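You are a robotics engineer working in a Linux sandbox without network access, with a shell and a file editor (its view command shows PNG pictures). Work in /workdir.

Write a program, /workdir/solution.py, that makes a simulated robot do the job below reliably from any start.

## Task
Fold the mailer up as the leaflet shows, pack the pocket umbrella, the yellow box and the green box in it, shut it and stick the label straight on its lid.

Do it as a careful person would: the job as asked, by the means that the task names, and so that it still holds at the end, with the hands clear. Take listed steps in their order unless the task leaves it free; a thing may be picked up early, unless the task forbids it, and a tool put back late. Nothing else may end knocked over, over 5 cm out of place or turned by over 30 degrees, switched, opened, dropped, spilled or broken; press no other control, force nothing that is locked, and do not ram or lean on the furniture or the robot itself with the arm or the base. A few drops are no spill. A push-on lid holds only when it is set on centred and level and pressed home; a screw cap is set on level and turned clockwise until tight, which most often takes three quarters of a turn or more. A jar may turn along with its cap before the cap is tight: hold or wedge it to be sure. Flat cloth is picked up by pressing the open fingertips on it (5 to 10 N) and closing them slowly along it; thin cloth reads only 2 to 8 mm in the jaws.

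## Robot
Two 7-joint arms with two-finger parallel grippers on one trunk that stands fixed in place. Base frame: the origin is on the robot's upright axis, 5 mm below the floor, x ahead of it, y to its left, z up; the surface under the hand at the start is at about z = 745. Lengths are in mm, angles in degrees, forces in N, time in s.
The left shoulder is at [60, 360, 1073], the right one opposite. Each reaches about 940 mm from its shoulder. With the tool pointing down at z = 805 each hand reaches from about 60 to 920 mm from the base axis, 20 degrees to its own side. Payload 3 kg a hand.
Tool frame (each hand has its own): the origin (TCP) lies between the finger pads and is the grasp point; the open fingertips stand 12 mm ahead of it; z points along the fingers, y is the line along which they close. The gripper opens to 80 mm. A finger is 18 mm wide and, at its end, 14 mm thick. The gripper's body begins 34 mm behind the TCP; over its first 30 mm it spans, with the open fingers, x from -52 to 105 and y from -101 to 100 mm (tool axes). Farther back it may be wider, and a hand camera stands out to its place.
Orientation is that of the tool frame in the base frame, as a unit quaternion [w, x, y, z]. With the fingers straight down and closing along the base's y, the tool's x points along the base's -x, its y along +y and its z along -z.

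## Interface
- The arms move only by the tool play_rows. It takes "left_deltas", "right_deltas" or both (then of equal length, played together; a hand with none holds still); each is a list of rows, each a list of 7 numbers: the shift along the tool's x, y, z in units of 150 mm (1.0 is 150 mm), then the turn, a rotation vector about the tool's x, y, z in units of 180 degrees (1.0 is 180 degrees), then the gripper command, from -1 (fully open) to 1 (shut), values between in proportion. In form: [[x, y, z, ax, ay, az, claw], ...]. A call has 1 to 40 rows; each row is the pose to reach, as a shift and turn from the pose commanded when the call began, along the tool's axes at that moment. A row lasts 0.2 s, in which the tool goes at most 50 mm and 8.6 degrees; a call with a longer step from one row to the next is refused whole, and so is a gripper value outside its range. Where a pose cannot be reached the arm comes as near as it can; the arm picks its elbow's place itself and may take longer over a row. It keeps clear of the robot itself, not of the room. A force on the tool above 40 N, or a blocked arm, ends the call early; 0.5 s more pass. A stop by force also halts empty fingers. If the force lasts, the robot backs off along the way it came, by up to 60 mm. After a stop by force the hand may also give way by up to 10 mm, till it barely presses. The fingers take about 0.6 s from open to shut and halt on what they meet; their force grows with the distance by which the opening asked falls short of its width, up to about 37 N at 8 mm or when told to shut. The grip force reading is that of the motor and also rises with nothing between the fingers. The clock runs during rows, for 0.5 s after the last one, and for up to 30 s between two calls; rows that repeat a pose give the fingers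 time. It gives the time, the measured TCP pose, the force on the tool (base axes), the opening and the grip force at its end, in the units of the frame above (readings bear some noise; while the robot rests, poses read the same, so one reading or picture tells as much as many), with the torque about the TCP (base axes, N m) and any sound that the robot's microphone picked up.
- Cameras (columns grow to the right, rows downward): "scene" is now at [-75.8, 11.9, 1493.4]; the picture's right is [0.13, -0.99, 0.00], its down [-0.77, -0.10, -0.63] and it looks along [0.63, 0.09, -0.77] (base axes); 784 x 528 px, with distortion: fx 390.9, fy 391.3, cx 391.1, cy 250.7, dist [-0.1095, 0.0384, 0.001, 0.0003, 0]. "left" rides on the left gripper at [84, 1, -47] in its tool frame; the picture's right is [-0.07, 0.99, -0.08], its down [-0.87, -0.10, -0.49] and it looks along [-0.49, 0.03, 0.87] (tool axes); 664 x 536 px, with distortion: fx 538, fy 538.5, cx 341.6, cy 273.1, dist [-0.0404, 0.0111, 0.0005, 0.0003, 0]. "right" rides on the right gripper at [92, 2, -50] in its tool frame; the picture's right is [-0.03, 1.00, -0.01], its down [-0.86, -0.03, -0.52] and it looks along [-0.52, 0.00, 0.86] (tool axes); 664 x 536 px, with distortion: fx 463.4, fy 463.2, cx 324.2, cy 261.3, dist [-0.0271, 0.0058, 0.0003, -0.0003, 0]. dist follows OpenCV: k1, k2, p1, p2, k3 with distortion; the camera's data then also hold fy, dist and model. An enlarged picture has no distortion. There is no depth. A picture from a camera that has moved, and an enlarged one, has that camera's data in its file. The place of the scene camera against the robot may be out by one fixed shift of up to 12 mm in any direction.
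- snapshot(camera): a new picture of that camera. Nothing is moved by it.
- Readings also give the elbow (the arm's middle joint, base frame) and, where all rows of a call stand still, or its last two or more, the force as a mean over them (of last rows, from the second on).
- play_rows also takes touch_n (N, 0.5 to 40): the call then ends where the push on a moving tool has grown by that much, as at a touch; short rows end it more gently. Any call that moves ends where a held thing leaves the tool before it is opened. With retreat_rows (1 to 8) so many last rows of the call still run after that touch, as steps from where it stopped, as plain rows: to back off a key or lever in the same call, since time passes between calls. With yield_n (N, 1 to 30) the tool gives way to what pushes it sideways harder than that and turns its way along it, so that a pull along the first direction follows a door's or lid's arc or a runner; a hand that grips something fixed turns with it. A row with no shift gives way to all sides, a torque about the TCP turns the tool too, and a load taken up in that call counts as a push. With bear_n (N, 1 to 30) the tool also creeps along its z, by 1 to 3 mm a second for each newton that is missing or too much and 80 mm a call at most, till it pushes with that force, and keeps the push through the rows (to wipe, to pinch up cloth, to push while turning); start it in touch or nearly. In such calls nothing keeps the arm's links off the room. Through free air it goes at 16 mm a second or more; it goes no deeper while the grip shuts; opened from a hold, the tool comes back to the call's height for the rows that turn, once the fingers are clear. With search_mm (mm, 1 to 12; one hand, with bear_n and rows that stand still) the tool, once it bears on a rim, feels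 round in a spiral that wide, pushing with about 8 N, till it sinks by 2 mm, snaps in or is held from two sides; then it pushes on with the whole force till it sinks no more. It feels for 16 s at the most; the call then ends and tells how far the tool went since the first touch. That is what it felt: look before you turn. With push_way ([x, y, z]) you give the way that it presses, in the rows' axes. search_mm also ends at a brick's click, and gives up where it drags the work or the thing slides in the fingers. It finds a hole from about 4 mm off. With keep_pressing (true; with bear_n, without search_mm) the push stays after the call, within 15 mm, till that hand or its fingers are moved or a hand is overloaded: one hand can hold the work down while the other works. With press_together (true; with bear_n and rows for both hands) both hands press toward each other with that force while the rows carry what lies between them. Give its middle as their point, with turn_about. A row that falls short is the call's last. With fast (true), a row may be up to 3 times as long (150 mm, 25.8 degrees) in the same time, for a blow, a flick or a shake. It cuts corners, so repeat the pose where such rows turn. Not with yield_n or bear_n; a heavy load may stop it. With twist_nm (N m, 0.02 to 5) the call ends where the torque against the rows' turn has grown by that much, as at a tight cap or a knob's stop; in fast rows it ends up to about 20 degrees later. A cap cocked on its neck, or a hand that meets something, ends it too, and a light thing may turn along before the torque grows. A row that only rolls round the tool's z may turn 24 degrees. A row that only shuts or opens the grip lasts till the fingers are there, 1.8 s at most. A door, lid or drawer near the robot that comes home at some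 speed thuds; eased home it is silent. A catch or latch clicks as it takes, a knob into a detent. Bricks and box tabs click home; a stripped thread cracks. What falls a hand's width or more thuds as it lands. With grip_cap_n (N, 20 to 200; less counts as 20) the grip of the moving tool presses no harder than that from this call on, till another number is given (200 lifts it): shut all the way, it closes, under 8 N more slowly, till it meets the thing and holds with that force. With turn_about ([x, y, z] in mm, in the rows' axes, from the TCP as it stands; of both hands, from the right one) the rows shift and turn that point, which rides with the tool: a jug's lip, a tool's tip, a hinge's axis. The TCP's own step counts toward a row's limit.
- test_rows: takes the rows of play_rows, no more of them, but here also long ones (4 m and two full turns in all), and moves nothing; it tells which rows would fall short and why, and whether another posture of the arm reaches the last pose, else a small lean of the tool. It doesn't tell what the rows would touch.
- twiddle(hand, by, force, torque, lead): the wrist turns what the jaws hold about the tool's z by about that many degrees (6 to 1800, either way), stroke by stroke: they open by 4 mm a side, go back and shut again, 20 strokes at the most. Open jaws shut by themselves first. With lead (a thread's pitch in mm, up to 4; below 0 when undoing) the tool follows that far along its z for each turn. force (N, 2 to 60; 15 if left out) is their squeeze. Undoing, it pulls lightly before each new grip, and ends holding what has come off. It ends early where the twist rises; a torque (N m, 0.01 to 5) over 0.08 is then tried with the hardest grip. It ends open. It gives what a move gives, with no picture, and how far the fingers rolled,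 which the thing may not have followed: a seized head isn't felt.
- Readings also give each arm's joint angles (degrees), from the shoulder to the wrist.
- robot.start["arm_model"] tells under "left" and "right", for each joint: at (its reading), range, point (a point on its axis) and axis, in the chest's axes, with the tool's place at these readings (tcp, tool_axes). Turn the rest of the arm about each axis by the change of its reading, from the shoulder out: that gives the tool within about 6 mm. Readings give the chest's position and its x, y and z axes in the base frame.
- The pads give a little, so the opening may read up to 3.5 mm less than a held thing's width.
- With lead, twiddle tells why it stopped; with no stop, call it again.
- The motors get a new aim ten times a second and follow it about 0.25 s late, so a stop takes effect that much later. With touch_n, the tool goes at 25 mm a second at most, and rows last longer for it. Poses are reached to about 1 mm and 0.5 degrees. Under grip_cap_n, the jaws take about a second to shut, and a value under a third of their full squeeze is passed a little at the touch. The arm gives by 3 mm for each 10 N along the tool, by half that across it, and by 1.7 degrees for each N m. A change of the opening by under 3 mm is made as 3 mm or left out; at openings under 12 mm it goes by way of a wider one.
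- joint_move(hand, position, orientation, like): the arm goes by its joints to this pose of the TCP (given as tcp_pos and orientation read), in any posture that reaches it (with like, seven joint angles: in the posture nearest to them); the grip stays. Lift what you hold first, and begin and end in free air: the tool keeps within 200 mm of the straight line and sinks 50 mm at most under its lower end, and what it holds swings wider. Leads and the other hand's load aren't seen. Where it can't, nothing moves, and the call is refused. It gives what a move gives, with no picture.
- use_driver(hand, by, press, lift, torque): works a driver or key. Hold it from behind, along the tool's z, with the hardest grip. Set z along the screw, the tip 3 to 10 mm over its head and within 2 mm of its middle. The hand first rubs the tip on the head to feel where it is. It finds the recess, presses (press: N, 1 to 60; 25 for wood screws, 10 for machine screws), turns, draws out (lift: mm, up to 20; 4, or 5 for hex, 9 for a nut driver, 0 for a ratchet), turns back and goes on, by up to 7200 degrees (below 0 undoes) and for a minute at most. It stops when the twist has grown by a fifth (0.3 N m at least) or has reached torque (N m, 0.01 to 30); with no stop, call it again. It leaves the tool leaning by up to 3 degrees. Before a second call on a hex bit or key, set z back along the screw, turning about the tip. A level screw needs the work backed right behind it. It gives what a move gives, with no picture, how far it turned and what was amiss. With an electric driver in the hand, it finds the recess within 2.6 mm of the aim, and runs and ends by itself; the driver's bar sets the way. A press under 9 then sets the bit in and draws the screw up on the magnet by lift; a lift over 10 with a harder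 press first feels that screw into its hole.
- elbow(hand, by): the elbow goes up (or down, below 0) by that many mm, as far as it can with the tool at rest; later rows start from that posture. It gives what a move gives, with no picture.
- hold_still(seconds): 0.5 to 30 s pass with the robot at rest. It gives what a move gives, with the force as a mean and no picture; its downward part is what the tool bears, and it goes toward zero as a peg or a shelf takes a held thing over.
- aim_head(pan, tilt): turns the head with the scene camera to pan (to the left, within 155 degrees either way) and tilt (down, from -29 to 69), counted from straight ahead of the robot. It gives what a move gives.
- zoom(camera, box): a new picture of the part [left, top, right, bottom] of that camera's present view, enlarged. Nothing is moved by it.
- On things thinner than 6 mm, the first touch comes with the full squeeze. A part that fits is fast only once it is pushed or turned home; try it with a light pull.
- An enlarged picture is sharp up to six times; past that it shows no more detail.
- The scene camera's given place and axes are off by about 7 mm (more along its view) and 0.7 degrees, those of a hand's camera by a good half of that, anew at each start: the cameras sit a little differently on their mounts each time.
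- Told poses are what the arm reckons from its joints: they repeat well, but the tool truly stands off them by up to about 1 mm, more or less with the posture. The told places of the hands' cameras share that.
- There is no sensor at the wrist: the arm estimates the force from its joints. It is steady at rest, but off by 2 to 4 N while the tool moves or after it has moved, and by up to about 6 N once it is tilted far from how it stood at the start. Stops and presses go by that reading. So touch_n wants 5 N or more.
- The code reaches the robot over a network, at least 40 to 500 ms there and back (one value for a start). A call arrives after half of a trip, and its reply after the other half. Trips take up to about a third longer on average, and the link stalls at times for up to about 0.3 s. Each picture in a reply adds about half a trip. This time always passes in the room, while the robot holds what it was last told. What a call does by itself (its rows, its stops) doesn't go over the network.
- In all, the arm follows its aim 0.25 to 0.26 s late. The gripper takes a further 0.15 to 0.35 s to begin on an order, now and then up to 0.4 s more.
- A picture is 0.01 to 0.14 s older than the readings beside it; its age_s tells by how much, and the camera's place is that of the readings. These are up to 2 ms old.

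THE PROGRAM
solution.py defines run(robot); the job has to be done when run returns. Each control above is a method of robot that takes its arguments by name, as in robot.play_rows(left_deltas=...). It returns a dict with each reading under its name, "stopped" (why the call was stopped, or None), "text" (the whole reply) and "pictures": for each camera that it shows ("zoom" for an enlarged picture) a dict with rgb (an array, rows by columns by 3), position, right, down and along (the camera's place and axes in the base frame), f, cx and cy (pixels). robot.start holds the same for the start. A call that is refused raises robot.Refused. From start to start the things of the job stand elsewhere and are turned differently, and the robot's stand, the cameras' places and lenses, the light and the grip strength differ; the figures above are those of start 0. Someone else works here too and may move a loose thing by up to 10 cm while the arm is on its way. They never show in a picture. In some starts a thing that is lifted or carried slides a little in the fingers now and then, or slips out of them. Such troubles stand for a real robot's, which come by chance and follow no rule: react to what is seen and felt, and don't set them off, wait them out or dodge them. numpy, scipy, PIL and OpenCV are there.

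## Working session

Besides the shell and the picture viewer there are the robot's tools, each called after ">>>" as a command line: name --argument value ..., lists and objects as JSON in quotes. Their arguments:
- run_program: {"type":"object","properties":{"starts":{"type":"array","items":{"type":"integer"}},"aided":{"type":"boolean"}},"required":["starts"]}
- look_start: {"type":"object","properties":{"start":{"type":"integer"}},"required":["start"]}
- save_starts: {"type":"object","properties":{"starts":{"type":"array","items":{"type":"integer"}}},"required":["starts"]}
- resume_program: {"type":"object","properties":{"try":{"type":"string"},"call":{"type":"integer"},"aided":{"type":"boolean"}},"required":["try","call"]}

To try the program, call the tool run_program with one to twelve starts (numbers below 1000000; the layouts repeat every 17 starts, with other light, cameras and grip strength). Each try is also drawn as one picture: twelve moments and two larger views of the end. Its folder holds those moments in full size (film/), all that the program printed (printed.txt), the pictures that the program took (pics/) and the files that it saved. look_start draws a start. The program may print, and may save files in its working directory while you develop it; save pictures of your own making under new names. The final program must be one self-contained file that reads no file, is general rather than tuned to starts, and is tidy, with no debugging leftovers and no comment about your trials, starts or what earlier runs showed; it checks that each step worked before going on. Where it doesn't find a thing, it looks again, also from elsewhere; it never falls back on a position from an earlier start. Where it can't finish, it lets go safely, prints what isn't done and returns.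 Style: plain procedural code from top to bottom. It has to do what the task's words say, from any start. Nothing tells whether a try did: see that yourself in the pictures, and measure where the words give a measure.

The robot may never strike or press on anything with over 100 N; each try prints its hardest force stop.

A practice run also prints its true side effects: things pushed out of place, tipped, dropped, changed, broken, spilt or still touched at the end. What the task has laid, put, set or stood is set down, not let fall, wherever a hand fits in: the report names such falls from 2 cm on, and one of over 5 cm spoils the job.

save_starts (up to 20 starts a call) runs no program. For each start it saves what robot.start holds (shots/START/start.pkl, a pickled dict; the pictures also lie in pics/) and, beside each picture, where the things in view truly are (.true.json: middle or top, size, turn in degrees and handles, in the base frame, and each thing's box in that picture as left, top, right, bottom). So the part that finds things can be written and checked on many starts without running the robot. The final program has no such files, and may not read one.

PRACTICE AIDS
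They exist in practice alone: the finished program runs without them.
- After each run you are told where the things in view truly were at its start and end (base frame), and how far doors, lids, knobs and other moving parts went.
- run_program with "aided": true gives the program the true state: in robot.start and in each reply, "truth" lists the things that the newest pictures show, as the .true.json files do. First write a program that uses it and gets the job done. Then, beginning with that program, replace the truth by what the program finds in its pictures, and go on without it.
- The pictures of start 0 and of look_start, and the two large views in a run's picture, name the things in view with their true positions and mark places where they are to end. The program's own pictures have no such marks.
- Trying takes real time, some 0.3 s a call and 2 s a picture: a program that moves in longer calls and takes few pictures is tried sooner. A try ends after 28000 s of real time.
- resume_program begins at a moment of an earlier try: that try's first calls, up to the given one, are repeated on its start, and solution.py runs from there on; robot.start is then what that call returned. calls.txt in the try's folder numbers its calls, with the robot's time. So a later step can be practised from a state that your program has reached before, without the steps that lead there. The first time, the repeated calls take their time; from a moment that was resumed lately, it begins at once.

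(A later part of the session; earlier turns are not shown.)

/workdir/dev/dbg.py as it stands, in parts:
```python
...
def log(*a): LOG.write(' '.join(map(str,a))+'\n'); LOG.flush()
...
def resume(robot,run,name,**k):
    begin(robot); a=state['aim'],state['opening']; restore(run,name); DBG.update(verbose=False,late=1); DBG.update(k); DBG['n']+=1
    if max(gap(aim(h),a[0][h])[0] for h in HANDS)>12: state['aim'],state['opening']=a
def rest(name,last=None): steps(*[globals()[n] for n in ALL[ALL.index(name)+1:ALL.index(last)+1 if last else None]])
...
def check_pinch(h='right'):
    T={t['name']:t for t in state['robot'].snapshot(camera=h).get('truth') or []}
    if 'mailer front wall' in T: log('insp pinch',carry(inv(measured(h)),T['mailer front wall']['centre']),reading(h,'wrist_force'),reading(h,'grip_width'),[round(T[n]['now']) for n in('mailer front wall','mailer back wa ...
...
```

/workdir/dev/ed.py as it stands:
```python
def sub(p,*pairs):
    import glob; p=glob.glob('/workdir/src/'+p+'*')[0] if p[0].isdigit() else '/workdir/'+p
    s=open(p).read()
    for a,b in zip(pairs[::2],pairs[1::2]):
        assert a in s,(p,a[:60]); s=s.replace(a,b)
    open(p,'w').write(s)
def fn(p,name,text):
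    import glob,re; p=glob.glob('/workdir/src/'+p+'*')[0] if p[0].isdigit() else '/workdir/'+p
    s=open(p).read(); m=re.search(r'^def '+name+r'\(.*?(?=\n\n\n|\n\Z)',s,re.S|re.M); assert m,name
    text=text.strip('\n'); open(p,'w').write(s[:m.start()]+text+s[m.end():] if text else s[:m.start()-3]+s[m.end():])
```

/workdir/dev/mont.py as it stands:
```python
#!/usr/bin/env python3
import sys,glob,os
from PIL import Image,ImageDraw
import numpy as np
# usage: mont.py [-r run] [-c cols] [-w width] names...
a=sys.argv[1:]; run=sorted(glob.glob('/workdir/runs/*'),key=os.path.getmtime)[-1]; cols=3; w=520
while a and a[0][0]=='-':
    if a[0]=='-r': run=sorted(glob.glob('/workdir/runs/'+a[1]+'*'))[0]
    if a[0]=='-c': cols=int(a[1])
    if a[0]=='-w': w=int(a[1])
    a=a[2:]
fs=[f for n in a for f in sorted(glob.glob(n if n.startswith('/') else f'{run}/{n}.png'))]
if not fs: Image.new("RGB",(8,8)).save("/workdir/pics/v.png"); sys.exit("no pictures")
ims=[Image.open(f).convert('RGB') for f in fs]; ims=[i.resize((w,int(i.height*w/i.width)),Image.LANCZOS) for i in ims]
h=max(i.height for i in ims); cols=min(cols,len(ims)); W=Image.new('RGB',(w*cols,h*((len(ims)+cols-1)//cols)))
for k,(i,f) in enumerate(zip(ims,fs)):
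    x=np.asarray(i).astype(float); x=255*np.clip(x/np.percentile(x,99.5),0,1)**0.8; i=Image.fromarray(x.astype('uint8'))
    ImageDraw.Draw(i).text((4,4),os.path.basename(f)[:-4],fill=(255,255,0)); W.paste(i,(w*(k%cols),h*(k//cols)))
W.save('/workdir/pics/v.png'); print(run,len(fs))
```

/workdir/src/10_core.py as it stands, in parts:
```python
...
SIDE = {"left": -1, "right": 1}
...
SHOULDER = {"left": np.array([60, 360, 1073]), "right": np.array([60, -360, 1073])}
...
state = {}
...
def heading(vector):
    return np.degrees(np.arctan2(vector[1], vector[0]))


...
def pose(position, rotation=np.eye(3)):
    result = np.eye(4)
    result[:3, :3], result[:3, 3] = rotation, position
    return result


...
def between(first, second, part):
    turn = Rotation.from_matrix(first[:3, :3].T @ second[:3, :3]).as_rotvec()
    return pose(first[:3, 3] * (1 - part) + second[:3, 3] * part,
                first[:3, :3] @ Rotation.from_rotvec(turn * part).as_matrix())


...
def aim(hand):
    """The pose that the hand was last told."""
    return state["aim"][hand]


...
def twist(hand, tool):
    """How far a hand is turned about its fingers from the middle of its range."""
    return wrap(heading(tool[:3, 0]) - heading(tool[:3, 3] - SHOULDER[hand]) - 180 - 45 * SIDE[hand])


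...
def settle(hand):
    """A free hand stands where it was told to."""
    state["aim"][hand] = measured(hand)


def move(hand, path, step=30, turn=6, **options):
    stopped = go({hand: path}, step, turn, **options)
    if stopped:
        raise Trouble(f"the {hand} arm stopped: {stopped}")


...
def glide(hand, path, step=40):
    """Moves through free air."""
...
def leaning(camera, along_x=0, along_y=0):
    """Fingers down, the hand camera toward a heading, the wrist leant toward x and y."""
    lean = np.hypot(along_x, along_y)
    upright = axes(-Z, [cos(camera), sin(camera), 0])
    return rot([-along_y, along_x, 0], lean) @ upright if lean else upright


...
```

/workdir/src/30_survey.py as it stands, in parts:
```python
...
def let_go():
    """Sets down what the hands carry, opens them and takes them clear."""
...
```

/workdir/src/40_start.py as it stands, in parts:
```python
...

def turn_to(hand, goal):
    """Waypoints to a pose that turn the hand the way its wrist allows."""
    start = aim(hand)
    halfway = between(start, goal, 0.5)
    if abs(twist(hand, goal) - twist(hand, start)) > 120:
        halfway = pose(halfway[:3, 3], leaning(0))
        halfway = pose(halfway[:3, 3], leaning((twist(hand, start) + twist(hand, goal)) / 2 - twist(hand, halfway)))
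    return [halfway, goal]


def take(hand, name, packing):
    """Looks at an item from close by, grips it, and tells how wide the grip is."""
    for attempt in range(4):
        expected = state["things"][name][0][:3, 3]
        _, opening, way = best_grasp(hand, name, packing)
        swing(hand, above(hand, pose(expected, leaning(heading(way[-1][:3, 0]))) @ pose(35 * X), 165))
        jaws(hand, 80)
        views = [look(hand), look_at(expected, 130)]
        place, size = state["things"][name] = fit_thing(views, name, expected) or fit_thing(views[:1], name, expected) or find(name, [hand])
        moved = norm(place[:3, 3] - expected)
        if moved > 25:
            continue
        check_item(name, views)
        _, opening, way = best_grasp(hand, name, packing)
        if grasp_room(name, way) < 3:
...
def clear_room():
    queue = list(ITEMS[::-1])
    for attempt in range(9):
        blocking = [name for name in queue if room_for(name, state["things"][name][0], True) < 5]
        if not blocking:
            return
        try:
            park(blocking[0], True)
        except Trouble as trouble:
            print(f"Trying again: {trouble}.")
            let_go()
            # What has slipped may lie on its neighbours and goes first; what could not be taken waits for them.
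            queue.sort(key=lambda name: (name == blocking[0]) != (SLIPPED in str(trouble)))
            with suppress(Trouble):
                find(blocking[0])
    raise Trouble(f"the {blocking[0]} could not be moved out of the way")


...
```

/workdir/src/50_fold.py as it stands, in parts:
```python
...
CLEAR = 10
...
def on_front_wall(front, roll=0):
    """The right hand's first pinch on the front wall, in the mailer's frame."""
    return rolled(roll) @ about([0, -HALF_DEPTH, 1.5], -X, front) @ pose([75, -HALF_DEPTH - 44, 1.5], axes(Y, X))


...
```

```bash
cd /workdir/dev; cat > /tmp/p.py <<'E'
exec(open('/workdir/dev/ed.py').read())
fn('10','swing','''
def turn_to(hand, goal):
    """Waypoints to a pose that turn the hand the way its wrist allows."""
    start = aim(hand)
    halfway = between(start, goal, 0.5)
    if abs(twist(hand, goal) - twist(hand, start)) > 120:
        halfway = pose(halfway[:3, 3], leaning(0))
        halfway = pose(halfway[:3, 3], leaning((twist(hand, start) + twist(hand, goal)) / 2 - twist(hand, halfway)))
    return [halfway, goal]


def swing(hand, goal, swivel=0):
    """Takes the arm by its joints to a pose, with its elbow up and its forearm turned by about a swivel."""
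    robot, side = state["robot"], SIDE[hand]
    like = [side * heading(goal[:3, 3] - SHOULDER[hand]), 0, 0, 140, swivel, 40, -45 - swivel - side * twist(hand, goal)]
    x, y, z, w = Rotation.from_matrix(goal[:3, :3]).as_quat().tolist()
    try:
        state["readings"] = robot.joint_move(hand=hand, position=goal[:3, 3].tolist(), orientation=[w, x, y, z],
                                             like=[float(angle) for angle in like])
        settle(hand)
    except robot.Refused:
        log('swing refused', hand)
        glide(hand, turn_to(hand, goal), 20)
''')
fn('40','turn_to','')
sub('90','''            let_go()
            return
''','''            with suppress(Trouble):
                let_go()
            return
''')
E
python3 /tmp/p.py; cat > e37.py <<'E'
def run(robot):
    resume(robot,'137_start214','survey',n=38,verbose=True)
    rest('survey','clear_room')
E
./mk e37; grep -n -A12 "^def best_grasp" ../src/40_start.py | tail -8
```

```text
35-
36-    return min(((cost(effort, way), opening, way) for effort, opening, way in grasps(name, packing)), key=lambda grasp: grasp[0])
37-
38-
39-def take(hand, name, packing):
40-    """Looks at an item from close by, grips it, and tells how wide the grip is."""
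41-    for attempt in range(4):
42-        expected = state["things"][name][0][:3, 3]
```

>>> resume_program --try "137_start214" --call 38 --aided true

```text
start 214: the program ran to its end; ended at 154 s after 42 calls; force stops 0; side effects: none; picture: runs/138_start214/film.png
truly, at the start (base frame, mm): mailer middle [406.0, 46.0, 748.0], turned -75.0 degrees; pocket umbrella middle [410.0, 414.0, 760.0], turned -107.0 degrees; mailer inside top [410.0, 47.0, 750.0], turned -75.0 degrees; yellow box middle [516.0, 348.0, 758.0], turned 144.0 degrees; green box middle [302.0, -269.0, 759.0], turned -22.0 degrees; label middle [381.0, -331.0, 822.0], turned -113.0 degrees; mailer left back ear middle [458.0, 193.0, 748.0], turned to 0.0 degrees (shut 90.0, open 0.0); mailer left inner wall middle [354.0, 236.0, 748.0], turned to 0.0 degrees (shut 90.0, open 0.0); mailer left wall top middle [362.0, 205.0, 748.0], turned to 0.0 degrees (shut 90.0, open 0.0); mailer left outer wall middle [371.0, 174.0, 748.0], turned to 0.0 degrees (shut 90.0, open 0.0); mailer left lid wing middle [550.0, 204.0, 748.0], turned to 0.0 degrees (shut 90.0, open 0.0); mailer right inner wall middle [458.0, -143.0, 748.0], turned to 0.0 degrees (shut 90.0, open 0.0); mailer right back ear middle [526.0, -53.0, 748.0], turned to 0.0 degrees (shut 90.0, open 0.0); mailer right lid wing middle [611.0, -15.0, 748.0], turned to 0.0 degrees (shut 90.0, open 0.0); leaflet middle [836.0, 6.0, 879.0], turned -97.0 degrees; mailer back wall middle [493.0, 71.0, 748.0], turned to -0.0 degrees (shut 90.0, open 0.0)
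truly, at the end (base frame, mm): mailer middle [406.0, 47.0, 748.0], turned -75.0 degrees; pocket umbrella middle [410.0, 414.0, 760.0], turned -107.0 degrees; mailer inside top [410.0, 48.0, 750.0], turned -75.0 degrees; yellow box middle [543.0, 439.0, 758.0], turned 144.0 degrees; green box middle [660.0, 364.0, 759.0], turned -24.0 degrees; label middle [381.0, -331.0, 822.0], turned -113.0 degrees; mailer left lid wing middle [550.0, 204.0, 748.0], turned to 0.0 degrees (shut 90.0, open 0.0); mailer left back ear middle [458.0, 193.0, 748.0], turned to 0.0 degrees (shut 90.0, open 0.0); mailer left inner wall middle [354.0, 236.0, 748.0], turned to -0.0 degrees (shut 90.0, open 0.0); label feeder middle [416.0, -346.0, 784.0], turned -113.0 degrees; mailer left wall top middle [362.0, 205.0, 748.0], turned to -0.0 degrees (shut 90.0, open 0.0); mailer left outer wall middle [371.0, 174.0, 748.0], turned to 0.0 degrees (shut 90.0, open 0.0); mailer tuck flap middle [661.0, 117.0, 748.0], turned to -0.0 degrees (shut 90.0, open 0.0); mailer lid middle [579.0, 94.0, 748.0], turned to 0.0 degrees (shut 90.0, open 0.0); mailer back wall middle [494.0, 71.0, 748.0], turned to -0.0 degrees (shut 90.0, open 0.0); mailer left front ear middle [286.0, 145.0, 748.0], turned to 0.0 degrees (shut 90.0, open 0.0)
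truly, parts that move: mailer left back ear turns from 90 (shut) to 0 (open) degrees: 0 at the start, 0 to 0 on the way, 0 at the end; mailer left inner wall turns from 90 (shut) to 0 (open) degrees: 0 at the start, 0 to 0 on the way, -0 at the end; mailer left wall top turns from 90 (shut) to 0 (open) degrees: 0 at the start, 0 to 0 on the way, -0 at the end; mailer left outer wall turns from 90 (shut) to 0 (open) degrees: 0 at the start, 0 to 0 on the way, 0 at the end; mailer left lid wing turns from 90 (shut) to 0 (open) degrees: 0 at the start, 0 to 0 on the way, 0 at the end; mailer right inner wall turns from 90 (shut) to 0 (open) degrees: 0 at the start, 0 to 0 on the way, -0 at the end; mailer right back ear turns from 90 (shut) to 0 (open) degrees: 0 at the start, 0 to 0 on the way, 0 at the end; mailer right lid wing turns from 90 (shut) to 0 (open) degrees: 0 at the start, 0 to 0 on the way, 0 at the end
```

```bash
cd /workdir; T=60 W=260 dev/lg
```

```text
/workdir/runs/138_start214
 #41 take l e[0.1 0.5] F[ 1 -1  0] g79.9  
 #44 take l e[0.9 0.4] F[ 0 -1  0] g68.6  
again green box
 #46 take l e[0.5 0.3] F[ 0 -1  0] g68.6  
 #48 take l e[0.2 0.1] F[0 1 0] g79.9  
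swing refused left
 #52 swing l e[0.8 0.4] F[0 0 0] g79.9  
 #53 take l e[0.8 0.5] F[1 0 0] g79.9  
 #56 take l e[0.7 0.3] F[1 1 0] g68.6  
 #58 take l e[0.9 0.3] F[0 0 0] g68.6  
 #59 take l e[0.9 0.3] F[0 0 0] g68.6  
 #60 take l e[0.9 0.3] F[0 0 0] g34.6  
 #62 park l e[3.4 0.5] F[1 0 0] g34.6  
 #63 park l e[3.4 0.5] F[0 0 0] g34.6  
 #64 park l e[3.4 0.4] F[0 0 0] g54.5  
 #65 park l e[2.8 0.4] F[ 0  0 -1] g54.5  
 #67 park l e[0.4 0.3] F[ 0 -1  0] g54.5  
 #69 take l e[0.8 0.5] F[0 0 0] g79.5  
 #72 take l e[0.3 0.5] F[-1  0  0] g67.7  
 #74 take l e[1.1 0.5] F[0 0 1] g67.7  
 #75 take l e[1.1 0.5] F[0 0 1] g67.7  
 #76 take l e[1.1 0.5] F[0 0 1] g33.0  
 #77 park l e[1.4 0.5] F[0 0 0] g33.0  
 #78 park l e[0.7 0.5] F[ 0 -1  0] g33.0  
 #79 park l e[0.7 0.5] F[ 1 -1  0] g52.8  
 #80 park l e[0.9 0.5] F[ 1  1 -1] g52.8  
[80 clear_room] 
```

```bash
cd /workdir; dev/mk e28; mkdir -p dev/bak/src138; cp src/* dev/bak/src138/; du -sh runs; df -h /workdir | tail -1
```

```text
9.0G	runs
/dev/vda        252G   11G   71G  14% /
```

>>> run_program --starts '[213,217,218,219,220,221,222,223]' --aided true

```text
start 213: the program ran to its end; ended at 824 s after 433 calls; force stops 0; side effects: none; picture: runs/139_start213/film.png
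truly, at the start (base frame, mm): mailer middle [426.0, 68.0, 740.0], turned -72.0 degrees; pocket umbrella middle [650.0, 374.0, 751.0], turned -84.0 degrees; mailer inside top [430.0, 69.0, 742.0], turned -72.0 degrees; yellow box middle [426.0, 417.0, 750.0], turned -126.0 degrees; green box middle [464.0, -199.0, 751.0], turned 44.0 degrees; label middle [628.0, -191.0, 814.0], turned -86.0 degrees; mailer right outer wall middle [466.0, -58.0, 740.0], turned to 0.0 degrees (shut 90.0, open 0.0); mailer right wall top middle [476.0, -89.0, 740.0], turned to 0.0 degrees (shut 90.0, open 0.0); mailer right inner wall middle [485.0, -119.0, 740.0], turned to 0.0 degrees (shut 90.0, open 0.0); mailer right back ear middle [550.0, -26.0, 740.0], turned to 0.0 degrees (shut 90.0, open 0.0); mailer right front ear middle [379.0, -80.0, 740.0], turned to -0.0 degrees (shut 90.0, open 0.0); mailer back wall middle [513.0, 95.0, 740.0], turned to -0.0 degrees (shut 90.0, open 0.0); mailer right lid wing middle [633.0, 14.0, 740.0], turned to 0.0 degrees (shut 90.0, open 0.0); mailer front wall middle [340.0, 41.0, 740.0], turned to 0.0 degrees (shut 90.0, open 0.0); label feeder middle [666.0, -188.0, 776.0], turned -86.0 degrees; mailer lid middle [597.0, 122.0, 740.0], turned to -0.0 degrees (shut 90.0, open 0.0)
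truly, at the end (base frame, mm): label middle [511.0, 122.0, 798.0], turned -92.0 degrees; mailer left wall top middle [512.0, 247.0, 798.0], turned to 90.0 degrees (shut 90.0, open 0.0); mailer left outer wall middle [512.0, 250.0, 769.0], turned to 89.5 degrees (shut 90.0, open 0.0); mailer left inner wall middle [512.0, 243.0, 770.0], turned to 89.3 degrees (shut 90.0, open 0.0); grease tin middle [340.0, -803.0, 870.0], turned 178.0 degrees; mailer lid middle [512.0, 147.0, 796.0], turned to 91.5 degrees (shut 90.0, open 0.0); mailer front wall middle [449.0, 148.0, 769.0], turned to 89.3 degrees (shut 90.0, open 0.0); mailer tuck flap middle [452.0, 148.0, 768.0], turned to 88.0 degrees (shut 90.0, open 0.0)
truly, parts that move: mailer right outer wall turns from 90 (shut) to 0 (open) degrees: 0 at the start, 0 to 90.5 on the way, 89.5 at the end; mailer right wall top turns from 90 (shut) to 0 (open) degrees: 0 at the start, 0 to 99.1 on the way, 89.4 at the end; mailer right inner wall turns from 90 (shut) to 0 (open) degrees: 0 at the start, 0 to 106.4 on the way, 89.9 at the end; mailer right back ear turns from 90 (shut) to 0 (open) degrees: 0 at the start, 0 to 157.6 on the way, 89.5 at the end; mailer right front ear turns from 90 (shut) to 0 (open) degrees: -0 at the start, -0 to 159.1 on the way, 89.5 at the end; mailer back wall turns from 90 (shut) to 0 (open) degrees: -0 at the start, -0 to 91.3 on the way, 90.7 at the end; mailer right lid wing turns from 90 (shut) to 0 (open) degrees: 0 at the start, -0.3 to 119.7 on the way, 88.9 at the end; mailer front wall turns from 90 (shut) to 0 (open) degrees: 0 at the start, 0 to 89.4 on the way, 89.3 at the end

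start 217: the program ran to its end; ended at 839 s after 430 calls; force stops 0; side effects: none; picture: runs/139_start217/film.png
truly, at the start (base frame, mm): mailer middle [637.0, -44.0, 739.0], turned 141.0 degrees; pocket umbrella middle [770.0, 370.0, 750.0], turned 63.0 degrees; mailer inside top [634.0, -47.0, 741.0], turned 141.0 degrees; yellow box middle [581.0, -418.0, 748.0], turned 56.0 degrees; green box middle [634.0, 238.0, 750.0], turned -59.0 degrees; label middle [756.0, -347.0, 813.0], turned -80.0 degrees; mailer right front ear middle [594.0, 105.0, 739.0], turned to -0.0 degrees (shut 90.0, open 0.0); mailer right inner wall middle [484.0, 79.0, 739.0], turned to 0.0 degrees (shut 90.0, open 0.0); mailer right wall top middle [508.0, 59.0, 739.0], turned to 0.0 degrees (shut 90.0, open 0.0); mailer tuck flap middle [471.0, -250.0, 739.0], turned to -0.0 degrees (shut 90.0, open 0.0); mailer right outer wall middle [533.0, 39.0, 739.0], turned to 0.0 degrees (shut 90.0, open 0.0); mailer lid middle [524.0, -184.0, 739.0], turned to -0.0 degrees (shut 90.0, open 0.0); mailer right lid wing middle [435.0, -114.0, 739.0], turned to 0.0 degrees (shut 90.0, open 0.0); mailer left lid wing middle [612.0, -256.0, 739.0], turned to 0.0 degrees (shut 90.0, open 0.0); mailer front wall middle [693.0, 26.0, 739.0], turned to 0.0 degrees (shut 90.0, open 0.0); mailer right back ear middle [482.0, -34.0, 739.0], turned to 0.0 degrees (shut 90.0, open 0.0)
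truly, at the end (base frame, mm): label middle [570.0, -26.0, 796.0], turned -91.0 degrees
truly, parts that move: mailer right front ear turns from 90 (shut) to 0 (open) degrees: -0 at the start, -0 to 158.7 on the way, 89.5 at the end; mailer right inner wall turns from 90 (shut) to 0 (open) degrees: 0 at the start, 0 to 105.2 on the way, 89.9 at the end; mailer right wall top turns from 90 (shut) to 0 (open) degrees: 0 at the start, 0 to 99.4 on the way, 89.4 at the end; mailer tuck flap turns from 90 (shut) to 0 (open) degrees: -0 at the start, -0.5 to 114.2 on the way, 88 at the end; mailer right outer wall turns from 90 (shut) to 0 (open) degrees: 0 at the start, -0.5 to 90.5 on the way, 89.5 at the end; mailer lid turns from 90 (shut) to 0 (open) degrees: -0 at the start, -47 to 91.5 on the way, 91.5 at the end; mailer right lid wing turns from 90 (shut) to 0 (open) degrees: 0 at the start, 0 to 120.1 on the way, 88.9 at the end; mailer left lid wing turns from 90 (shut) to 0 (open) degrees: 0 at the start, -0.4 to 119.5 on the way, 88.9 at the end

start 218: the program ran to its end; ended at 903 s after 435 calls; force stops 0; side effects: none; picture: runs/139_start218/film.png
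truly, at the start (base frame, mm): mailer middle [429.0, -67.0, 748.0], turned -90.0 degrees; pocket umbrella middle [711.0, 260.0, 760.0], turned 83.0 degrees; mailer inside top [433.0, -67.0, 750.0], turned -90.0 degrees; yellow box middle [376.0, -401.0, 758.0], turned 104.0 degrees; green box middle [483.0, 343.0, 759.0], turned 50.0 degrees; label middle [503.0, -400.0, 822.0], turned -118.0 degrees; mailer left back ear middle [518.0, 60.0, 748.0], turned to 0.0 degrees (shut 90.0, open 0.0); mailer left lid wing middle [609.0, 47.0, 748.0], turned to 0.0 degrees (shut 90.0, open 0.0); label feeder middle [537.0, -418.0, 784.0], turned -118.0 degrees; mailer left wall top middle [428.0, 98.0, 748.0], turned to 0.0 degrees (shut 90.0, open 0.0); mailer left inner wall middle [428.0, 130.0, 748.0], turned to 0.0 degrees (shut 90.0, open 0.0); mailer left outer wall middle [429.0, 65.0, 748.0], turned to 0.0 degrees (shut 90.0, open 0.0); mailer right lid wing middle [610.0, -180.0, 748.0], turned to 0.0 degrees (shut 90.0, open 0.0); mailer right back ear middle [519.0, -194.0, 748.0], turned to 0.0 degrees (shut 90.0, open 0.0); mailer back wall middle [520.0, -67.0, 748.0], turned to -0.0 degrees (shut 90.0, open 0.0); mailer lid middle [609.0, -66.0, 748.0], turned to -0.0 degrees (shut 90.0, open 0.0)
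truly, at the end (base frame, mm): label middle [518.0, -26.0, 806.0], turned -89.0 degrees; label feeder middle [537.0, -418.0, 784.0], turned -118.0 degrees
truly, parts that move: mailer left back ear turns from 90 (shut) to 0 (open) degrees: 0 at the start, 0 to 157.1 on the way, 89.5 at the end; mailer left lid wing turns from 90 (shut) to 0 (open) degrees: 0 at the start, -0.2 to 119.8 on the way, 88.9 at the end; mailer left wall top turns from 90 (shut) to 0 (open) degrees: 0 at the start, 0 to 99.4 on the way, 89.5 at the end; mailer left inner wall turns from 90 (shut) to 0 (open) degrees: 0 at the start, 0 to 108.4 on the way, 89.8 at the end; mailer left outer wall turns from 90 (shut) to 0 (open) degrees: 0 at the start, 0 to 90.5 on the way, 89.5 at the end; mailer right lid wing turns from 90 (shut) to 0 (open) degrees: 0 at the start, 0 to 120.4 on the way, 88.9 at the end; mailer right back ear turns from 90 (shut) to 0 (open) degrees: 0 at the start, 0 to 156.4 on the way, 89.5 at the end; mailer back wall turns from 90 (shut) to 0 (open) degrees: -0 at the start, -0 to 119.9 on the way, 90.7 at the end

start 219: the program ran to its end; ended at 911 s after 410 calls; force stops 1, the hardest at 40 N; side effects: none; picture: runs/139_start219/film.png
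truly, at the start (base frame, mm): mailer middle [533.0, 74.0, 734.0], turned -84.0 degrees; pocket umbrella middle [733.0, 348.0, 745.0], turned -75.0 degrees; mailer inside top [537.0, 74.0, 735.0], turned -84.0 degrees; yellow box middle [611.0, -193.0, 744.0], turned 61.0 degrees; green box middle [427.0, 300.0, 745.0], turned 76.0 degrees; label middle [691.0, -352.0, 807.0], turned -93.0 degrees; mailer left front ear middle [431.0, 191.0, 734.0], turned to -0.0 degrees (shut 90.0, open 0.0); mailer left outer wall middle [519.0, 206.0, 734.0], turned to 0.0 degrees (shut 90.0, open 0.0); mailer left wall top middle [515.0, 238.0, 734.0], turned to 0.0 degrees (shut 90.0, open 0.0); mailer left inner wall middle [512.0, 269.0, 734.0], turned to 0.0 degrees (shut 90.0, open 0.0); mailer left back ear middle [608.0, 210.0, 734.0], turned to 0.0 degrees (shut 90.0, open 0.0); mailer front wall middle [443.0, 64.0, 734.0], turned to 0.0 degrees (shut 90.0, open 0.0); mailer back wall middle [623.0, 83.0, 734.0], turned to -0.0 degrees (shut 90.0, open 0.0); mailer right inner wall middle [553.0, -122.0, 734.0], turned to 0.0 degrees (shut 90.0, open 0.0); mailer right wall top middle [550.0, -90.0, 734.0], turned to 0.0 degrees (shut 90.0, open 0.0); mailer right back ear middle [635.0, -43.0, 734.0], turned to 0.0 degrees (shut 90.0, open 0.0)
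truly, at the end (base frame, mm): label middle [521.0, -26.0, 791.0], turned -92.0 degrees
truly, parts that move: mailer left front ear turns from 90 (shut) to 0 (open) degrees: -0 at the start, -0 to 158.6 on the way, 89.5 at the end; mailer left outer wall turns from 90 (shut) to 0 (open) degrees: 0 at the start, 0 to 90.5 on the way, 89.5 at the end; mailer left wall top turns from 90 (shut) to 0 (open) degrees: 0 at the start, 0 to 99.3 on the way, 89.2 at the end; mailer left inner wall turns from 90 (shut) to 0 (open) degrees: 0 at the start, 0 to 109.1 on the way, 90.1 at the end; mailer left back ear turns from 90 (shut) to 0 (open) degrees: 0 at the start, 0 to 157.3 on the way, 89.5 at the end; mailer front wall turns from 90 (shut) to 0 (open) degrees: 0 at the start, 0 to 89.5 on the way, 89.4 at the end; mailer back wall turns from 90 (shut) to 0 (open) degrees: -0 at the start, -0 to 91.3 on the way, 90.7 at the end; mailer right inner wall turns from 90 (shut) to 0 (open) degrees: 0 at the start, 0 to 106.9 on the way, 89.6 at the end

start 220: the program ran to its end; ended at 990 s after 466 calls; force stops 0; side effects: none; picture: runs/139_start220/film.png
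truly, at the start (base frame, mm): mailer middle [478.0, -62.0, 739.0], turned -60.0 degrees; pocket umbrella middle [548.0, 335.0, 750.0], turned 126.0 degrees; mailer inside top [481.0, -60.0, 740.0], turned -60.0 degrees; yellow box middle [476.0, -403.0, 749.0], turned 175.0 degrees; green box middle [513.0, 198.0, 749.0], turned -43.0 degrees; label middle [593.0, -342.0, 812.0], turned -63.0 degrees; mailer tuck flap middle [706.0, 72.0, 739.0], turned to -0.0 degrees (shut 90.0, open 0.0); mailer left lid wing middle [576.0, 127.0, 739.0], turned to 0.0 degrees (shut 90.0, open 0.0); mailer lid middle [632.0, 28.0, 739.0], turned to -0.0 degrees (shut 90.0, open 0.0); mailer left back ear middle [490.0, 92.0, 739.0], turned to 0.0 degrees (shut 90.0, open 0.0); leaflet middle [918.0, 24.0, 870.0], turned -85.0 degrees; mailer back wall middle [556.0, -16.0, 739.0], turned to -0.0 degrees (shut 90.0, open 0.0); mailer right lid wing middle [691.0, -69.0, 739.0], turned to 0.0 degrees (shut 90.0, open 0.0); mailer right front ear middle [465.0, -217.0, 739.0], turned to -0.0 degrees (shut 90.0, open 0.0); label feeder middle [627.0, -325.0, 775.0], turned -63.0 degrees; mailer right wall top middle [561.0, -205.0, 739.0], turned to 0.0 degrees (shut 90.0, open 0.0)
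truly, at the end (base frame, mm): label middle [519.0, -11.0, 796.0], turned -91.0 degrees; label feeder middle [627.0, -324.0, 775.0], turned -63.0 degrees
truly, parts that move: mailer tuck flap turns from 90 (shut) to 0 (open) degrees: -0 at the start, -1.2 to 113.3 on the way, 88 at the end; mailer left lid wing turns from 90 (shut) to 0 (open) degrees: 0 at the start, -0.2 to 119.1 on the way, 88.9 at the end; mailer lid turns from 90 (shut) to 0 (open) degrees: -0 at the start, -26.7 to 91.5 on the way, 91.5 at the end; mailer left back ear turns from 90 (shut) to 0 (open) degrees: 0 at the start, 0 to 158 on the way, 89.5 at the end; mailer back wall turns from 90 (shut) to 0 (open) degrees: -0 at the start, -0 to 91.3 on the way, 90.7 at the end; mailer right lid wing turns from 90 (shut) to 0 (open) degrees: 0 at the start, 0 to 120.2 on the way, 88.9 at the end; mailer right front ear turns from 90 (shut) to 0 (open) degrees: -0 at the start, -0 to 157.6 on the way, 89.5 at the end; mailer right wall top turns from 90 (shut) to 0 (open) degrees: 0 at the start, 0 to 99.2 on the way, 89.8 at the end

start 221: the program ran to its end; ended at 802 s after 407 calls; force stops 0; side effects: none; picture: runs/139_start221/film.png
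truly, at the start (base frame, mm): mailer middle [448.0, 7.0, 746.0], turned -98.0 degrees; pocket umbrella middle [624.0, 366.0, 758.0], turned 28.0 degrees; mailer inside top [452.0, 7.0, 748.0], turned -98.0 degrees; yellow box middle [503.0, -313.0, 757.0], turned -140.0 degrees; green box middle [476.0, 403.0, 757.0], turned 157.0 degrees; label middle [656.0, -280.0, 820.0], turned -130.0 degrees; label feeder middle [685.0, -305.0, 782.0], turned -130.0 degrees; mailer right lid wing middle [612.0, -129.0, 746.0], turned to 0.0 degrees (shut 90.0, open 0.0); mailer right back ear middle [520.0, -131.0, 746.0], turned to 0.0 degrees (shut 90.0, open 0.0); mailer left inner wall middle [474.0, 202.0, 746.0], turned to 0.0 degrees (shut 90.0, open 0.0); mailer right inner wall middle [422.0, -188.0, 746.0], turned to 0.0 degrees (shut 90.0, open 0.0); mailer left wall top middle [469.0, 171.0, 746.0], turned to 0.0 degrees (shut 90.0, open 0.0); mailer right wall top middle [426.0, -156.0, 746.0], turned to 0.0 degrees (shut 90.0, open 0.0); mailer left outer wall middle [465.0, 139.0, 746.0], turned to 0.0 degrees (shut 90.0, open 0.0); mailer right outer wall middle [430.0, -124.0, 746.0], turned to 0.0 degrees (shut 90.0, open 0.0); mailer left front ear middle [376.0, 145.0, 746.0], turned to -0.0 degrees (shut 90.0, open 0.0)
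truly, at the end (base frame, mm): label middle [499.0, 2.0, 804.0], turned -91.0 degrees; mailer left wall top middle [501.0, 127.0, 805.0], turned to 89.5 degrees (shut 90.0, open 0.0); label feeder middle [685.0, -304.0, 782.0], turned -130.0 degrees
truly, parts that move: mailer right lid wing turns from 90 (shut) to 0 (open) degrees: 0 at the start, -1.8 to 119.8 on the way, 88.9 at the end; mailer right back ear turns from 90 (shut) to 0 (open) degrees: 0 at the start, 0 to 155 on the way, 89.5 at the end; mailer left inner wall turns from 90 (shut) to 0 (open) degrees: 0 at the start, 0 to 109.6 on the way, 89.7 at the end; mailer right inner wall turns from 90 (shut) to 0 (open) degrees: 0 at the start, 0 to 106.7 on the way, 89.8 at the end; mailer left wall top turns from 90 (shut) to 0 (open) degrees: 0 at the start, 0 to 99.4 on the way, 89.5 at the end; mailer right wall top turns from 90 (shut) to 0 (open) degrees: 0 at the start, 0 to 99.2 on the way, 89.5 at the end; mailer left outer wall turns from 90 (shut) to 0 (open) degrees: 0 at the start, 0 to 90.5 on the way, 89.5 at the end; mailer right outer wall turns from 90 (shut) to 0 (open) degrees: 0 at the start, 0 to 90.5 on the way, 89.5 at the end

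start 222: the program ran to its end; ended at 163 s after 97 calls; force stops 1, the hardest at 40 N; side effects: um box front is still touched; picture: runs/139_start222/film.png
truly, at the start (base frame, mm): mailer middle [443.0, -82.0, 743.0], turned -105.0 degrees; pocket umbrella middle [644.0, 210.0, 754.0], turned -65.0 degrees; mailer inside top [447.0, -83.0, 744.0], turned -105.0 degrees; yellow box middle [668.0, 362.0, 752.0], turned -12.0 degrees; green box middle [361.0, -380.0, 753.0], turned -114.0 degrees; label middle [652.0, -321.0, 816.0], turned -101.0 degrees; mailer right inner wall middle [391.0, -271.0, 743.0], turned to 0.0 degrees (shut 90.0, open 0.0); mailer left inner wall middle [495.0, 108.0, 743.0], turned to 0.0 degrees (shut 90.0, open 0.0); mailer right wall top middle [400.0, -241.0, 743.0], turned to 0.0 degrees (shut 90.0, open 0.0); mailer right back ear middle [496.0, -228.0, 743.0], turned to 0.0 degrees (shut 90.0, open 0.0); mailer right outer wall middle [408.0, -210.0, 743.0], turned to 0.0 degrees (shut 90.0, open 0.0); mailer left wall top middle [487.0, 77.0, 743.0], turned to 0.0 degrees (shut 90.0, open 0.0); mailer left outer wall middle [478.0, 46.0, 743.0], turned to 0.0 degrees (shut 90.0, open 0.0); mailer left front ear middle [391.0, 65.0, 743.0], turned to -0.0 degrees (shut 90.0, open 0.0); mailer right lid wing middle [588.0, -239.0, 743.0], turned to 0.0 degrees (shut 90.0, open 0.0); mailer right front ear middle [324.0, -181.0, 743.0], turned to -0.0 degrees (shut 90.0, open 0.0)
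truly, at the end (base frame, mm): mailer middle [528.0, 58.0, 799.0], turned -98.0 degrees; pocket umbrella middle [787.0, 400.0, 754.0], turned -65.0 degrees; mailer inside top [527.0, 58.0, 795.0], turned -98.0 degrees; yellow box middle [668.0, 362.0, 752.0], turned -12.0 degrees; green box middle [361.0, -380.0, 753.0], turned -114.0 degrees; label middle [652.0, -321.0, 816.0], turned -101.0 degrees; mailer right front ear middle [557.0, -75.0, 875.0], turned to 0.0 degrees (shut 90.0, open 0.0); mailer front wall middle [575.0, 51.0, 876.0], turned to 4.6 degrees (shut 90.0, open 0.0); mailer right outer wall middle [510.0, -74.0, 799.0], turned to -0.7 degrees (shut 90.0, open 0.0); mailer left inner wall middle [555.0, 252.0, 799.0], turned to 0.0 degrees (shut 90.0, open 0.0); mailer right wall top middle [506.0, -106.0, 800.0], turned to 0.0 degrees (shut 90.0, open 0.0); mailer right lid wing middle [601.0, -67.0, 743.0], turned to 0.1 degrees (shut 90.0, open 0.0); mailer left wall top middle [550.0, 221.0, 799.0], turned to 0.0 degrees (shut 90.0, open 0.0); mailer right inner wall middle [501.0, -137.0, 800.0], turned to 0.0 degrees (shut 90.0, open 0.0); mailer lid middle [614.0, 46.0, 743.0], turned to 3.3 degrees (shut 90.0, open 0.0); mailer right back ear middle [508.0, -68.0, 745.0], turned to 0.6 degrees (shut 90.0, open 0.0)
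truly, parts that move: mailer right inner wall turns from 90 (shut) to 0 (open) degrees: 0 at the start, 0 to 0 on the way, 0 at the end; mailer left inner wall turns from 90 (shut) to 0 (open) degrees: 0 at the start, 0 to 0 on the way, 0 at the end; mailer right wall top turns from 90 (shut) to 0 (open) degrees: 0 at the start, 0 to 0 on the way, 0 at the end; mailer right back ear turns from 90 (shut) to 0 (open) degrees: 0 at the start, 0 to 0.6 on the way, 0.6 at the end; mailer right outer wall turns from 90 (shut) to 0 (open) degrees: 0 at the start, -0.7 to 0.2 on the way, -0.7 at the end; mailer left wall top turns from 90 (shut) to 0 (open) degrees: 0 at the start, 0 to 0 on the way, 0 at the end; mailer left outer wall turns from 90 (shut) to 0 (open) degrees: 0 at the start, 0 to 0.6 on the way, 0.6 at the end; mailer left front ear turns from 90 (shut) to 0 (open) degrees: -0 at the start, -0 to 0.1 on the way, 0.1 at the end

start 223: the program ran to its end; ended at 837 s after 425 calls; force stops 0; side effects: none; picture: runs/139_start223/film.png
truly, at the start (base frame, mm): mailer middle [541.0, -32.0, 748.0], turned 103.0 degrees; pocket umbrella middle [609.0, 430.0, 760.0], turned -65.0 degrees; mailer inside top [537.0, -33.0, 750.0], turned 103.0 degrees; yellow box middle [541.0, 294.0, 758.0], turned 149.0 degrees; green box middle [438.0, -290.0, 758.0], turned -79.0 degrees; label middle [534.0, -370.0, 822.0], turned -53.0 degrees; label feeder middle [564.0, -347.0, 784.0], turned -53.0 degrees; mailer left inner wall middle [586.0, -224.0, 748.0], turned to 0.0 degrees (shut 90.0, open 0.0); mailer left wall top middle [579.0, -193.0, 748.0], turned to 0.0 degrees (shut 90.0, open 0.0); mailer left outer wall middle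 [571.0, -161.0, 748.0], turned to 0.0 degrees (shut 90.0, open 0.0); mailer left back ear middle [483.0, -176.0, 748.0], turned to 0.0 degrees (shut 90.0, open 0.0); mailer right inner wall middle [497.0, 159.0, 748.0], turned to 0.0 degrees (shut 90.0, open 0.0); mailer right front ear middle [599.0, 112.0, 748.0], turned to -0.0 degrees (shut 90.0, open 0.0); mailer left front ear middle [657.0, -136.0, 748.0], turned to -0.0 degrees (shut 90.0, open 0.0); mailer right wall top middle [504.0, 128.0, 748.0], turned to 0.0 degrees (shut 90.0, open 0.0); mailer right outer wall middle [511.0, 97.0, 748.0], turned to 0.0 degrees (shut 90.0, open 0.0)
truly, at the end (base frame, mm): label middle [520.0, -13.0, 806.0], turned -88.0 degrees; label feeder middle [564.0, -347.0, 784.0], turned -53.0 degrees
truly, parts that move: mailer left inner wall turns from 90 (shut) to 0 (open) degrees: 0 at the start, 0 to 108 on the way, 89.4 at the end; mailer left wall top turns from 90 (shut) to 0 (open) degrees: 0 at the start, 0 to 99.4 on the way, 89.9 at the end; mailer left outer wall turns from 90 (shut) to 0 (open) degrees: 0 at the start, 0 to 90.5 on the way, 89.5 at the end; mailer left back ear turns from 90 (shut) to 0 (open) degrees: 0 at the start, 0 to 156.2 on the way, 89.5 at the end; mailer right inner wall turns from 90 (shut) to 0 (open) degrees: 0 at the start, 0 to 107.9 on the way, 89.5 at the end; mailer right front ear turns from 90 (shut) to 0 (open) degrees: -0 at the start, -0 to 156.1 on the way, 89.5 at the end; mailer left front ear turns from 90 (shut) to 0 (open) degrees: -0 at the start, -0 to 156.9 on the way, 89.5 at the end; mailer right wall top turns from 90 (shut) to 0 (open) degrees: 0 at the start, 0 to 99.3 on the way, 89.8 at the end
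```

```bash
cd /workdir; T=60 W=220 dev/lg | grep -v "^insp\|^held\|blank \[\|cal \|label on box\|^swivel"
```

```text
/workdir/runs/139_start213
[38 survey] again pocket umbrella
[107 turn_blank] insp pinch [-73.7   0.6  24.2] [1.1 1.  1. ] 2.4 [2]
[122 raise_walls] insp down [9.3 0.3]
[149 fold_all_ears] insp tipped 45 9
[195 fold_right_side] insp tipped 54 8
[232 fold_left_side]   items pocket [ 1.2 24.1 15. ] y-1 t0 yellow [ 49.9 -26.3  14. ] y1 t0 green  [-46.  -29.6  15. ] y1 t0
[309 pack] #371 locate [510. 147. -90.] 0.53 err [-0.  -1.1  0.2  0.5]
[433 press_label] 
/workdir/runs/139_start217
[40 survey]  #50 park l e[120.1   0.4] F[ 2  1 -1] g1.4[  6  30   1 121  -1  28 -49] stopped in row 5 (left hand): the held thing left  
PRINT Trying again: the left arm stopped: stopped in row 5 (left hand): the held thing left the tool; the commanded 
[103 turn_blank] insp pinch [-74.6  -0.8  24.5] [ 2.4 -2.3  3.4] 2.8 [4, 123]
[121 raise_walls] insp down [8.6 0.4]
[148 fold_all_ears] insp tipped 47 9
[192 fold_right_side] insp tipped 48 8
[228 fold_left_side]   items pocket [-0.4 23.  15. ] y0 t0 yellow [-51.6 -24.9  13. ] y0 t0 green  [ 42.5 -26.3  15. ] y-1 t0
[307 pack] #369 locate [569.  -1. -89.] 0.55 err [ 0.7  0.5  0.2 -0.2]
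[430 press_label] 
/workdir/runs/139_start218
[38 survey] again pocket umbrella
[109 turn_blank] insp pinch [-72.6   0.5  17.9] [ 0.9 -1.   3. ] 2.8 [6, 120]
[124 raise_walls] insp down [3.2 0.2]
[153 fold_all_ears] swivel right [ -4.   13.8  19.  144.   82.8  37.9 -56.1]
[198 fold_right_side] swivel right [  44.    17.6   -6.   138.7  104.2   28.6 -144.5]
[235 fold_left_side]   items pocket [-0.8 22.  16. ] y3 t0 yellow [-51.1 -27.8  14. ] y0 t0 green  [ 45.  -27.4  15. ] y2 t0
[312 pack] #374 locate [516.  -0. -89.] 0.54 err [-0.8 -0.9 -0.2  0.6]
[435 press_label] 
/workdir/runs/139_start219
[85 turn_blank] insp pinch [-72.8  -0.1  16.5] [ 0.1 -3.5  5.3] 3.0 [7]
[100 raise_walls] insp down [2.3 0.5]
[128 fold_all_ears] insp tipped 41 9
 #166 lock_side r e[3.6 1.5] F[ 0 -1  2] g9.6[ 48  29 -15 131  15  21  19] stopped in row 6 (left hand): force at 40 N (the r 
[174 fold_right_side] insp tipped 52 8
[210 fold_left_side]   items pocket [-3.8 21.9 16. ] y5 t0 yellow [-49.  -28.7  15. ] y-1 t0 green  [ 44.  -27.5  16. ] y0 t0
[287 pack] #349 locate [520.  -1. -92.] 0.54 err [-1.5 -0.1  1.   0.1]
[410 press_label] 
/workdir/runs/139_start220
[113 turn_blank] insp pinch [-74.8  -0.1  15.2] [ 2.3 -2.2  3.3] 2.8 [8]
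[128 raise_walls] insp down [0.2 0.3]
[156 fold_all_ears] insp tipped 48 9
[202 fold_right_side] insp tipped 51 8
[239 fold_left_side]  #310 bring l e[211.1  88.1] F[ 0 -1 -1] g54.5[  -6   30    5  120   -6   28 -115] stopped in row 5 (left hand): the held thing left  
PRINT Trying again: the left arm stopped: stopped in row 5 (left hand): the held thing left the tool; the commanded 
  items pocket [-4.  27.9 16. ] y7 t0 yellow [-49.  -28.7  15. ] y1 t0 green  [ 42.9 -24.5  15. ] y0 t0
[339 pack] #405 locate [519.  13. -89.] 0.52 err [-0.3  1.1  0.7 -0. ]
[466 press_label] 
/workdir/runs/139_start221
[83 turn_blank] insp pinch [-74.3  -0.4  16. ] [0.1 0.6 3.1] 2.7 [9]
[100 raise_walls] insp down [1.4 0.4]
[127 fold_all_ears] insp tipped 45 8
[172 fold_right_side] insp tipped 55 8
[207 fold_left_side]   items pocket [ 0.2 22.  16. ] y0 t0 yellow [-47.  -28.7  15. ] y0 t0 green  [ 44.  -26.5  15. ] y1 t0
[284 pack] #346 locate [499.  27. -91.] 0.55 err [-0.3 -0.4  0.4 -0.1]
[407 press_label] 
/workdir/runs/139_start222
[40 survey] again pocket umbrella
[81 turn_blank]  #95 raise_walls r e[9.4 2.1] F[-1  0  1] g2.4[  1  46  33  82  -2  84 -49] stopped in row 21 (right hand): force at 40 N (the 
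EXC Trouble('the right arm stopped: stopped in row 21 (right hand): the force on the tool passed its limit at 40 N (the readings are from after the stop); the commanded pose is now the measured one') [('run', 1839), ('st
#97 pic 02exc f=4.6 lid=3.3 ('at', [0, 84, 0], 120)
/workdir/runs/139_start223
[98 turn_blank] insp pinch [-74.2  -0.1  16.1] [1.3 3.2 2.9] 2.9 [7, 118]
[113 raise_walls] insp down [1.5 0.3]
[142 fold_all_ears] insp tipped 44 9
[188 fold_right_side] insp tipped 54 8
[225 fold_left_side]   items pocket [ 0.6 25.  16. ] y-3 t0 yellow [ 48.5 -26.2  14. ] y-1 t0 green  [-43.5 -30.8  14. ] y0 t0
[302 pack] #364 locate [519.  11. -89.] 0.55 err [-0.3 -0.4  0.4 -0.4]
[425 press_label] 
```

```bash
cd /workdir; cat runs/139_start222/log.txt | cut -c1-400; tail -22 runs/139_start222/calls.txt | tr '\n' ';'; ls runs/139_start222/film; python3 dev/mont.py -c 2 -w 700 /workdir/runs/139_start222/02exc0.png $(ls /workdir/runs/139_start222/film/* | tail -3)
```

```text
<11 calibrate lj7=119> #31 cal [ 444.  -83. -105.] 0 err [ 0.5  1.   0.5 -0.1]
[40 survey] again pocket umbrella
[64 clear_room] #68 blank [ 444.  -83. -105.] 0.87 err [ 0.4  1.2  0.5 -0.1]
#81 blank [444.  69. -98.] 0.91 err [1.  0.4 0.5 0.2]
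[81 turn_blank]  #95 raise_walls r e[9.4 2.1] F[-1  0  1] g2.4[  1  46  33  82  -2  84 -49] stopped in row 21 (right hand): force at 40 N (the 
EXC Trouble('the right arm stopped: stopped in row 21 (right hand): the force on the tool passed its limit at 40 N (the readings are from after the stop); the commanded pose is now the measured one') [('run', 1839), ('steps', 1816), ('raise_walls', 1157), ('move', 225)]
#97 pic 02exc f=4.6 lid=3.3 ('at', [0, 84, 0], 120)
76 120.4 s play_rows;77 122.0 s play_rows;78 123.6 s joint_move;79 127.6 s joint_move;80 127.7 s snapshot;81 128.3 s zoom;82 132.1 s joint_move;83 135.7 s play_rows;84 136.8 s hold_still;85 137.8 s play_rows;86 139.8 s play_rows;87 140.7 s play_rows;88 141.9 s play_rows;89 146.1 s play_rows;90 150.3 s play_rows;91 151.4 s play_rows;92 153.0 s play_rows;93 154.4 s play_rows;94 157.6 s play_rows;95 162.3 s play_rows;96 162.3 s snapshot;97 162.5 s zoom;00_0s.png
01_16s.png
02_30s.png
03_49s.png
04_63s.png
05_64s.png
06_75s.png
07_93s.png
08_107s.png
09_128s.png
10_146s.png
11_163s.png
/workdir/runs/139_start220 4
```

View /workdir/pics/v.png

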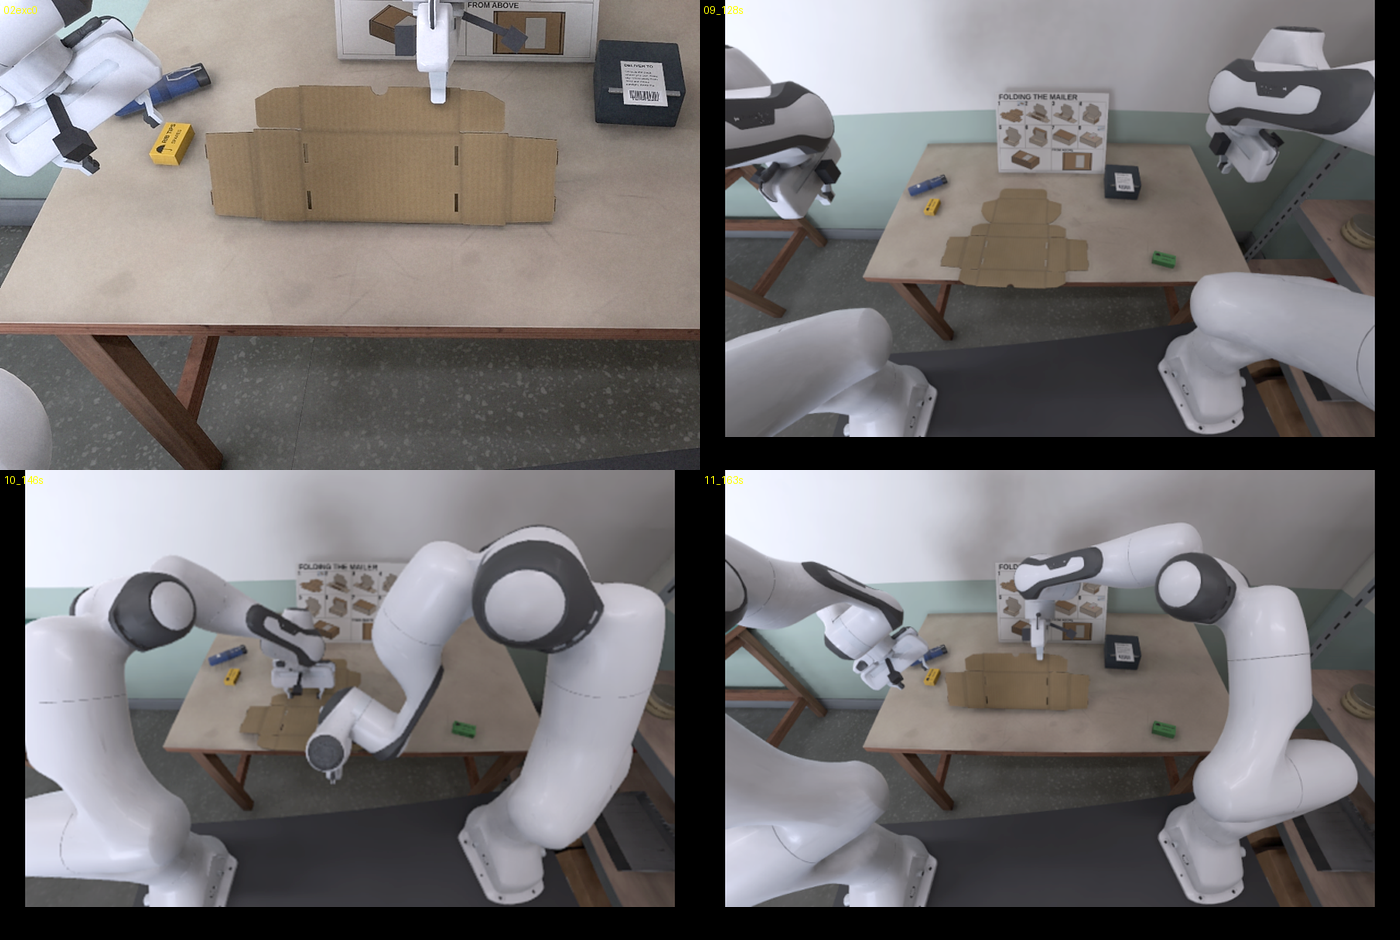

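```bash
cd /workdir/dev; cat > e37.py <<'E'
def run(robot):
    resume(robot,'139_start222','turn_blank',n=94,verbose=True)
    box=state['box']; near, far = np.clip(430 - box[0, 3], [-130, 0], [0, 90])
    def info():
        check_pinch(); T={t['name']:t for t in state['robot'].snapshot(camera='scene')['truth']}
        log([(n[7:],T[n]['centre'],T[n].get('foot_top_z'),T[n].get('now')) for n in ('mailer','mailer right back ear','mailer back wall','mailer lid') if n in T])
    info()
    for rolls in ((82,87,92),(97,102,107),(112,117),(122,),(127,)):
        move("right", [box @ pose([0, near + (roll - 127) / 5, CLEAR]) @ on_front_wall(0, roll) for roll in rolls], 15); info()
E
./mk e37
```

```text
(no output)
```

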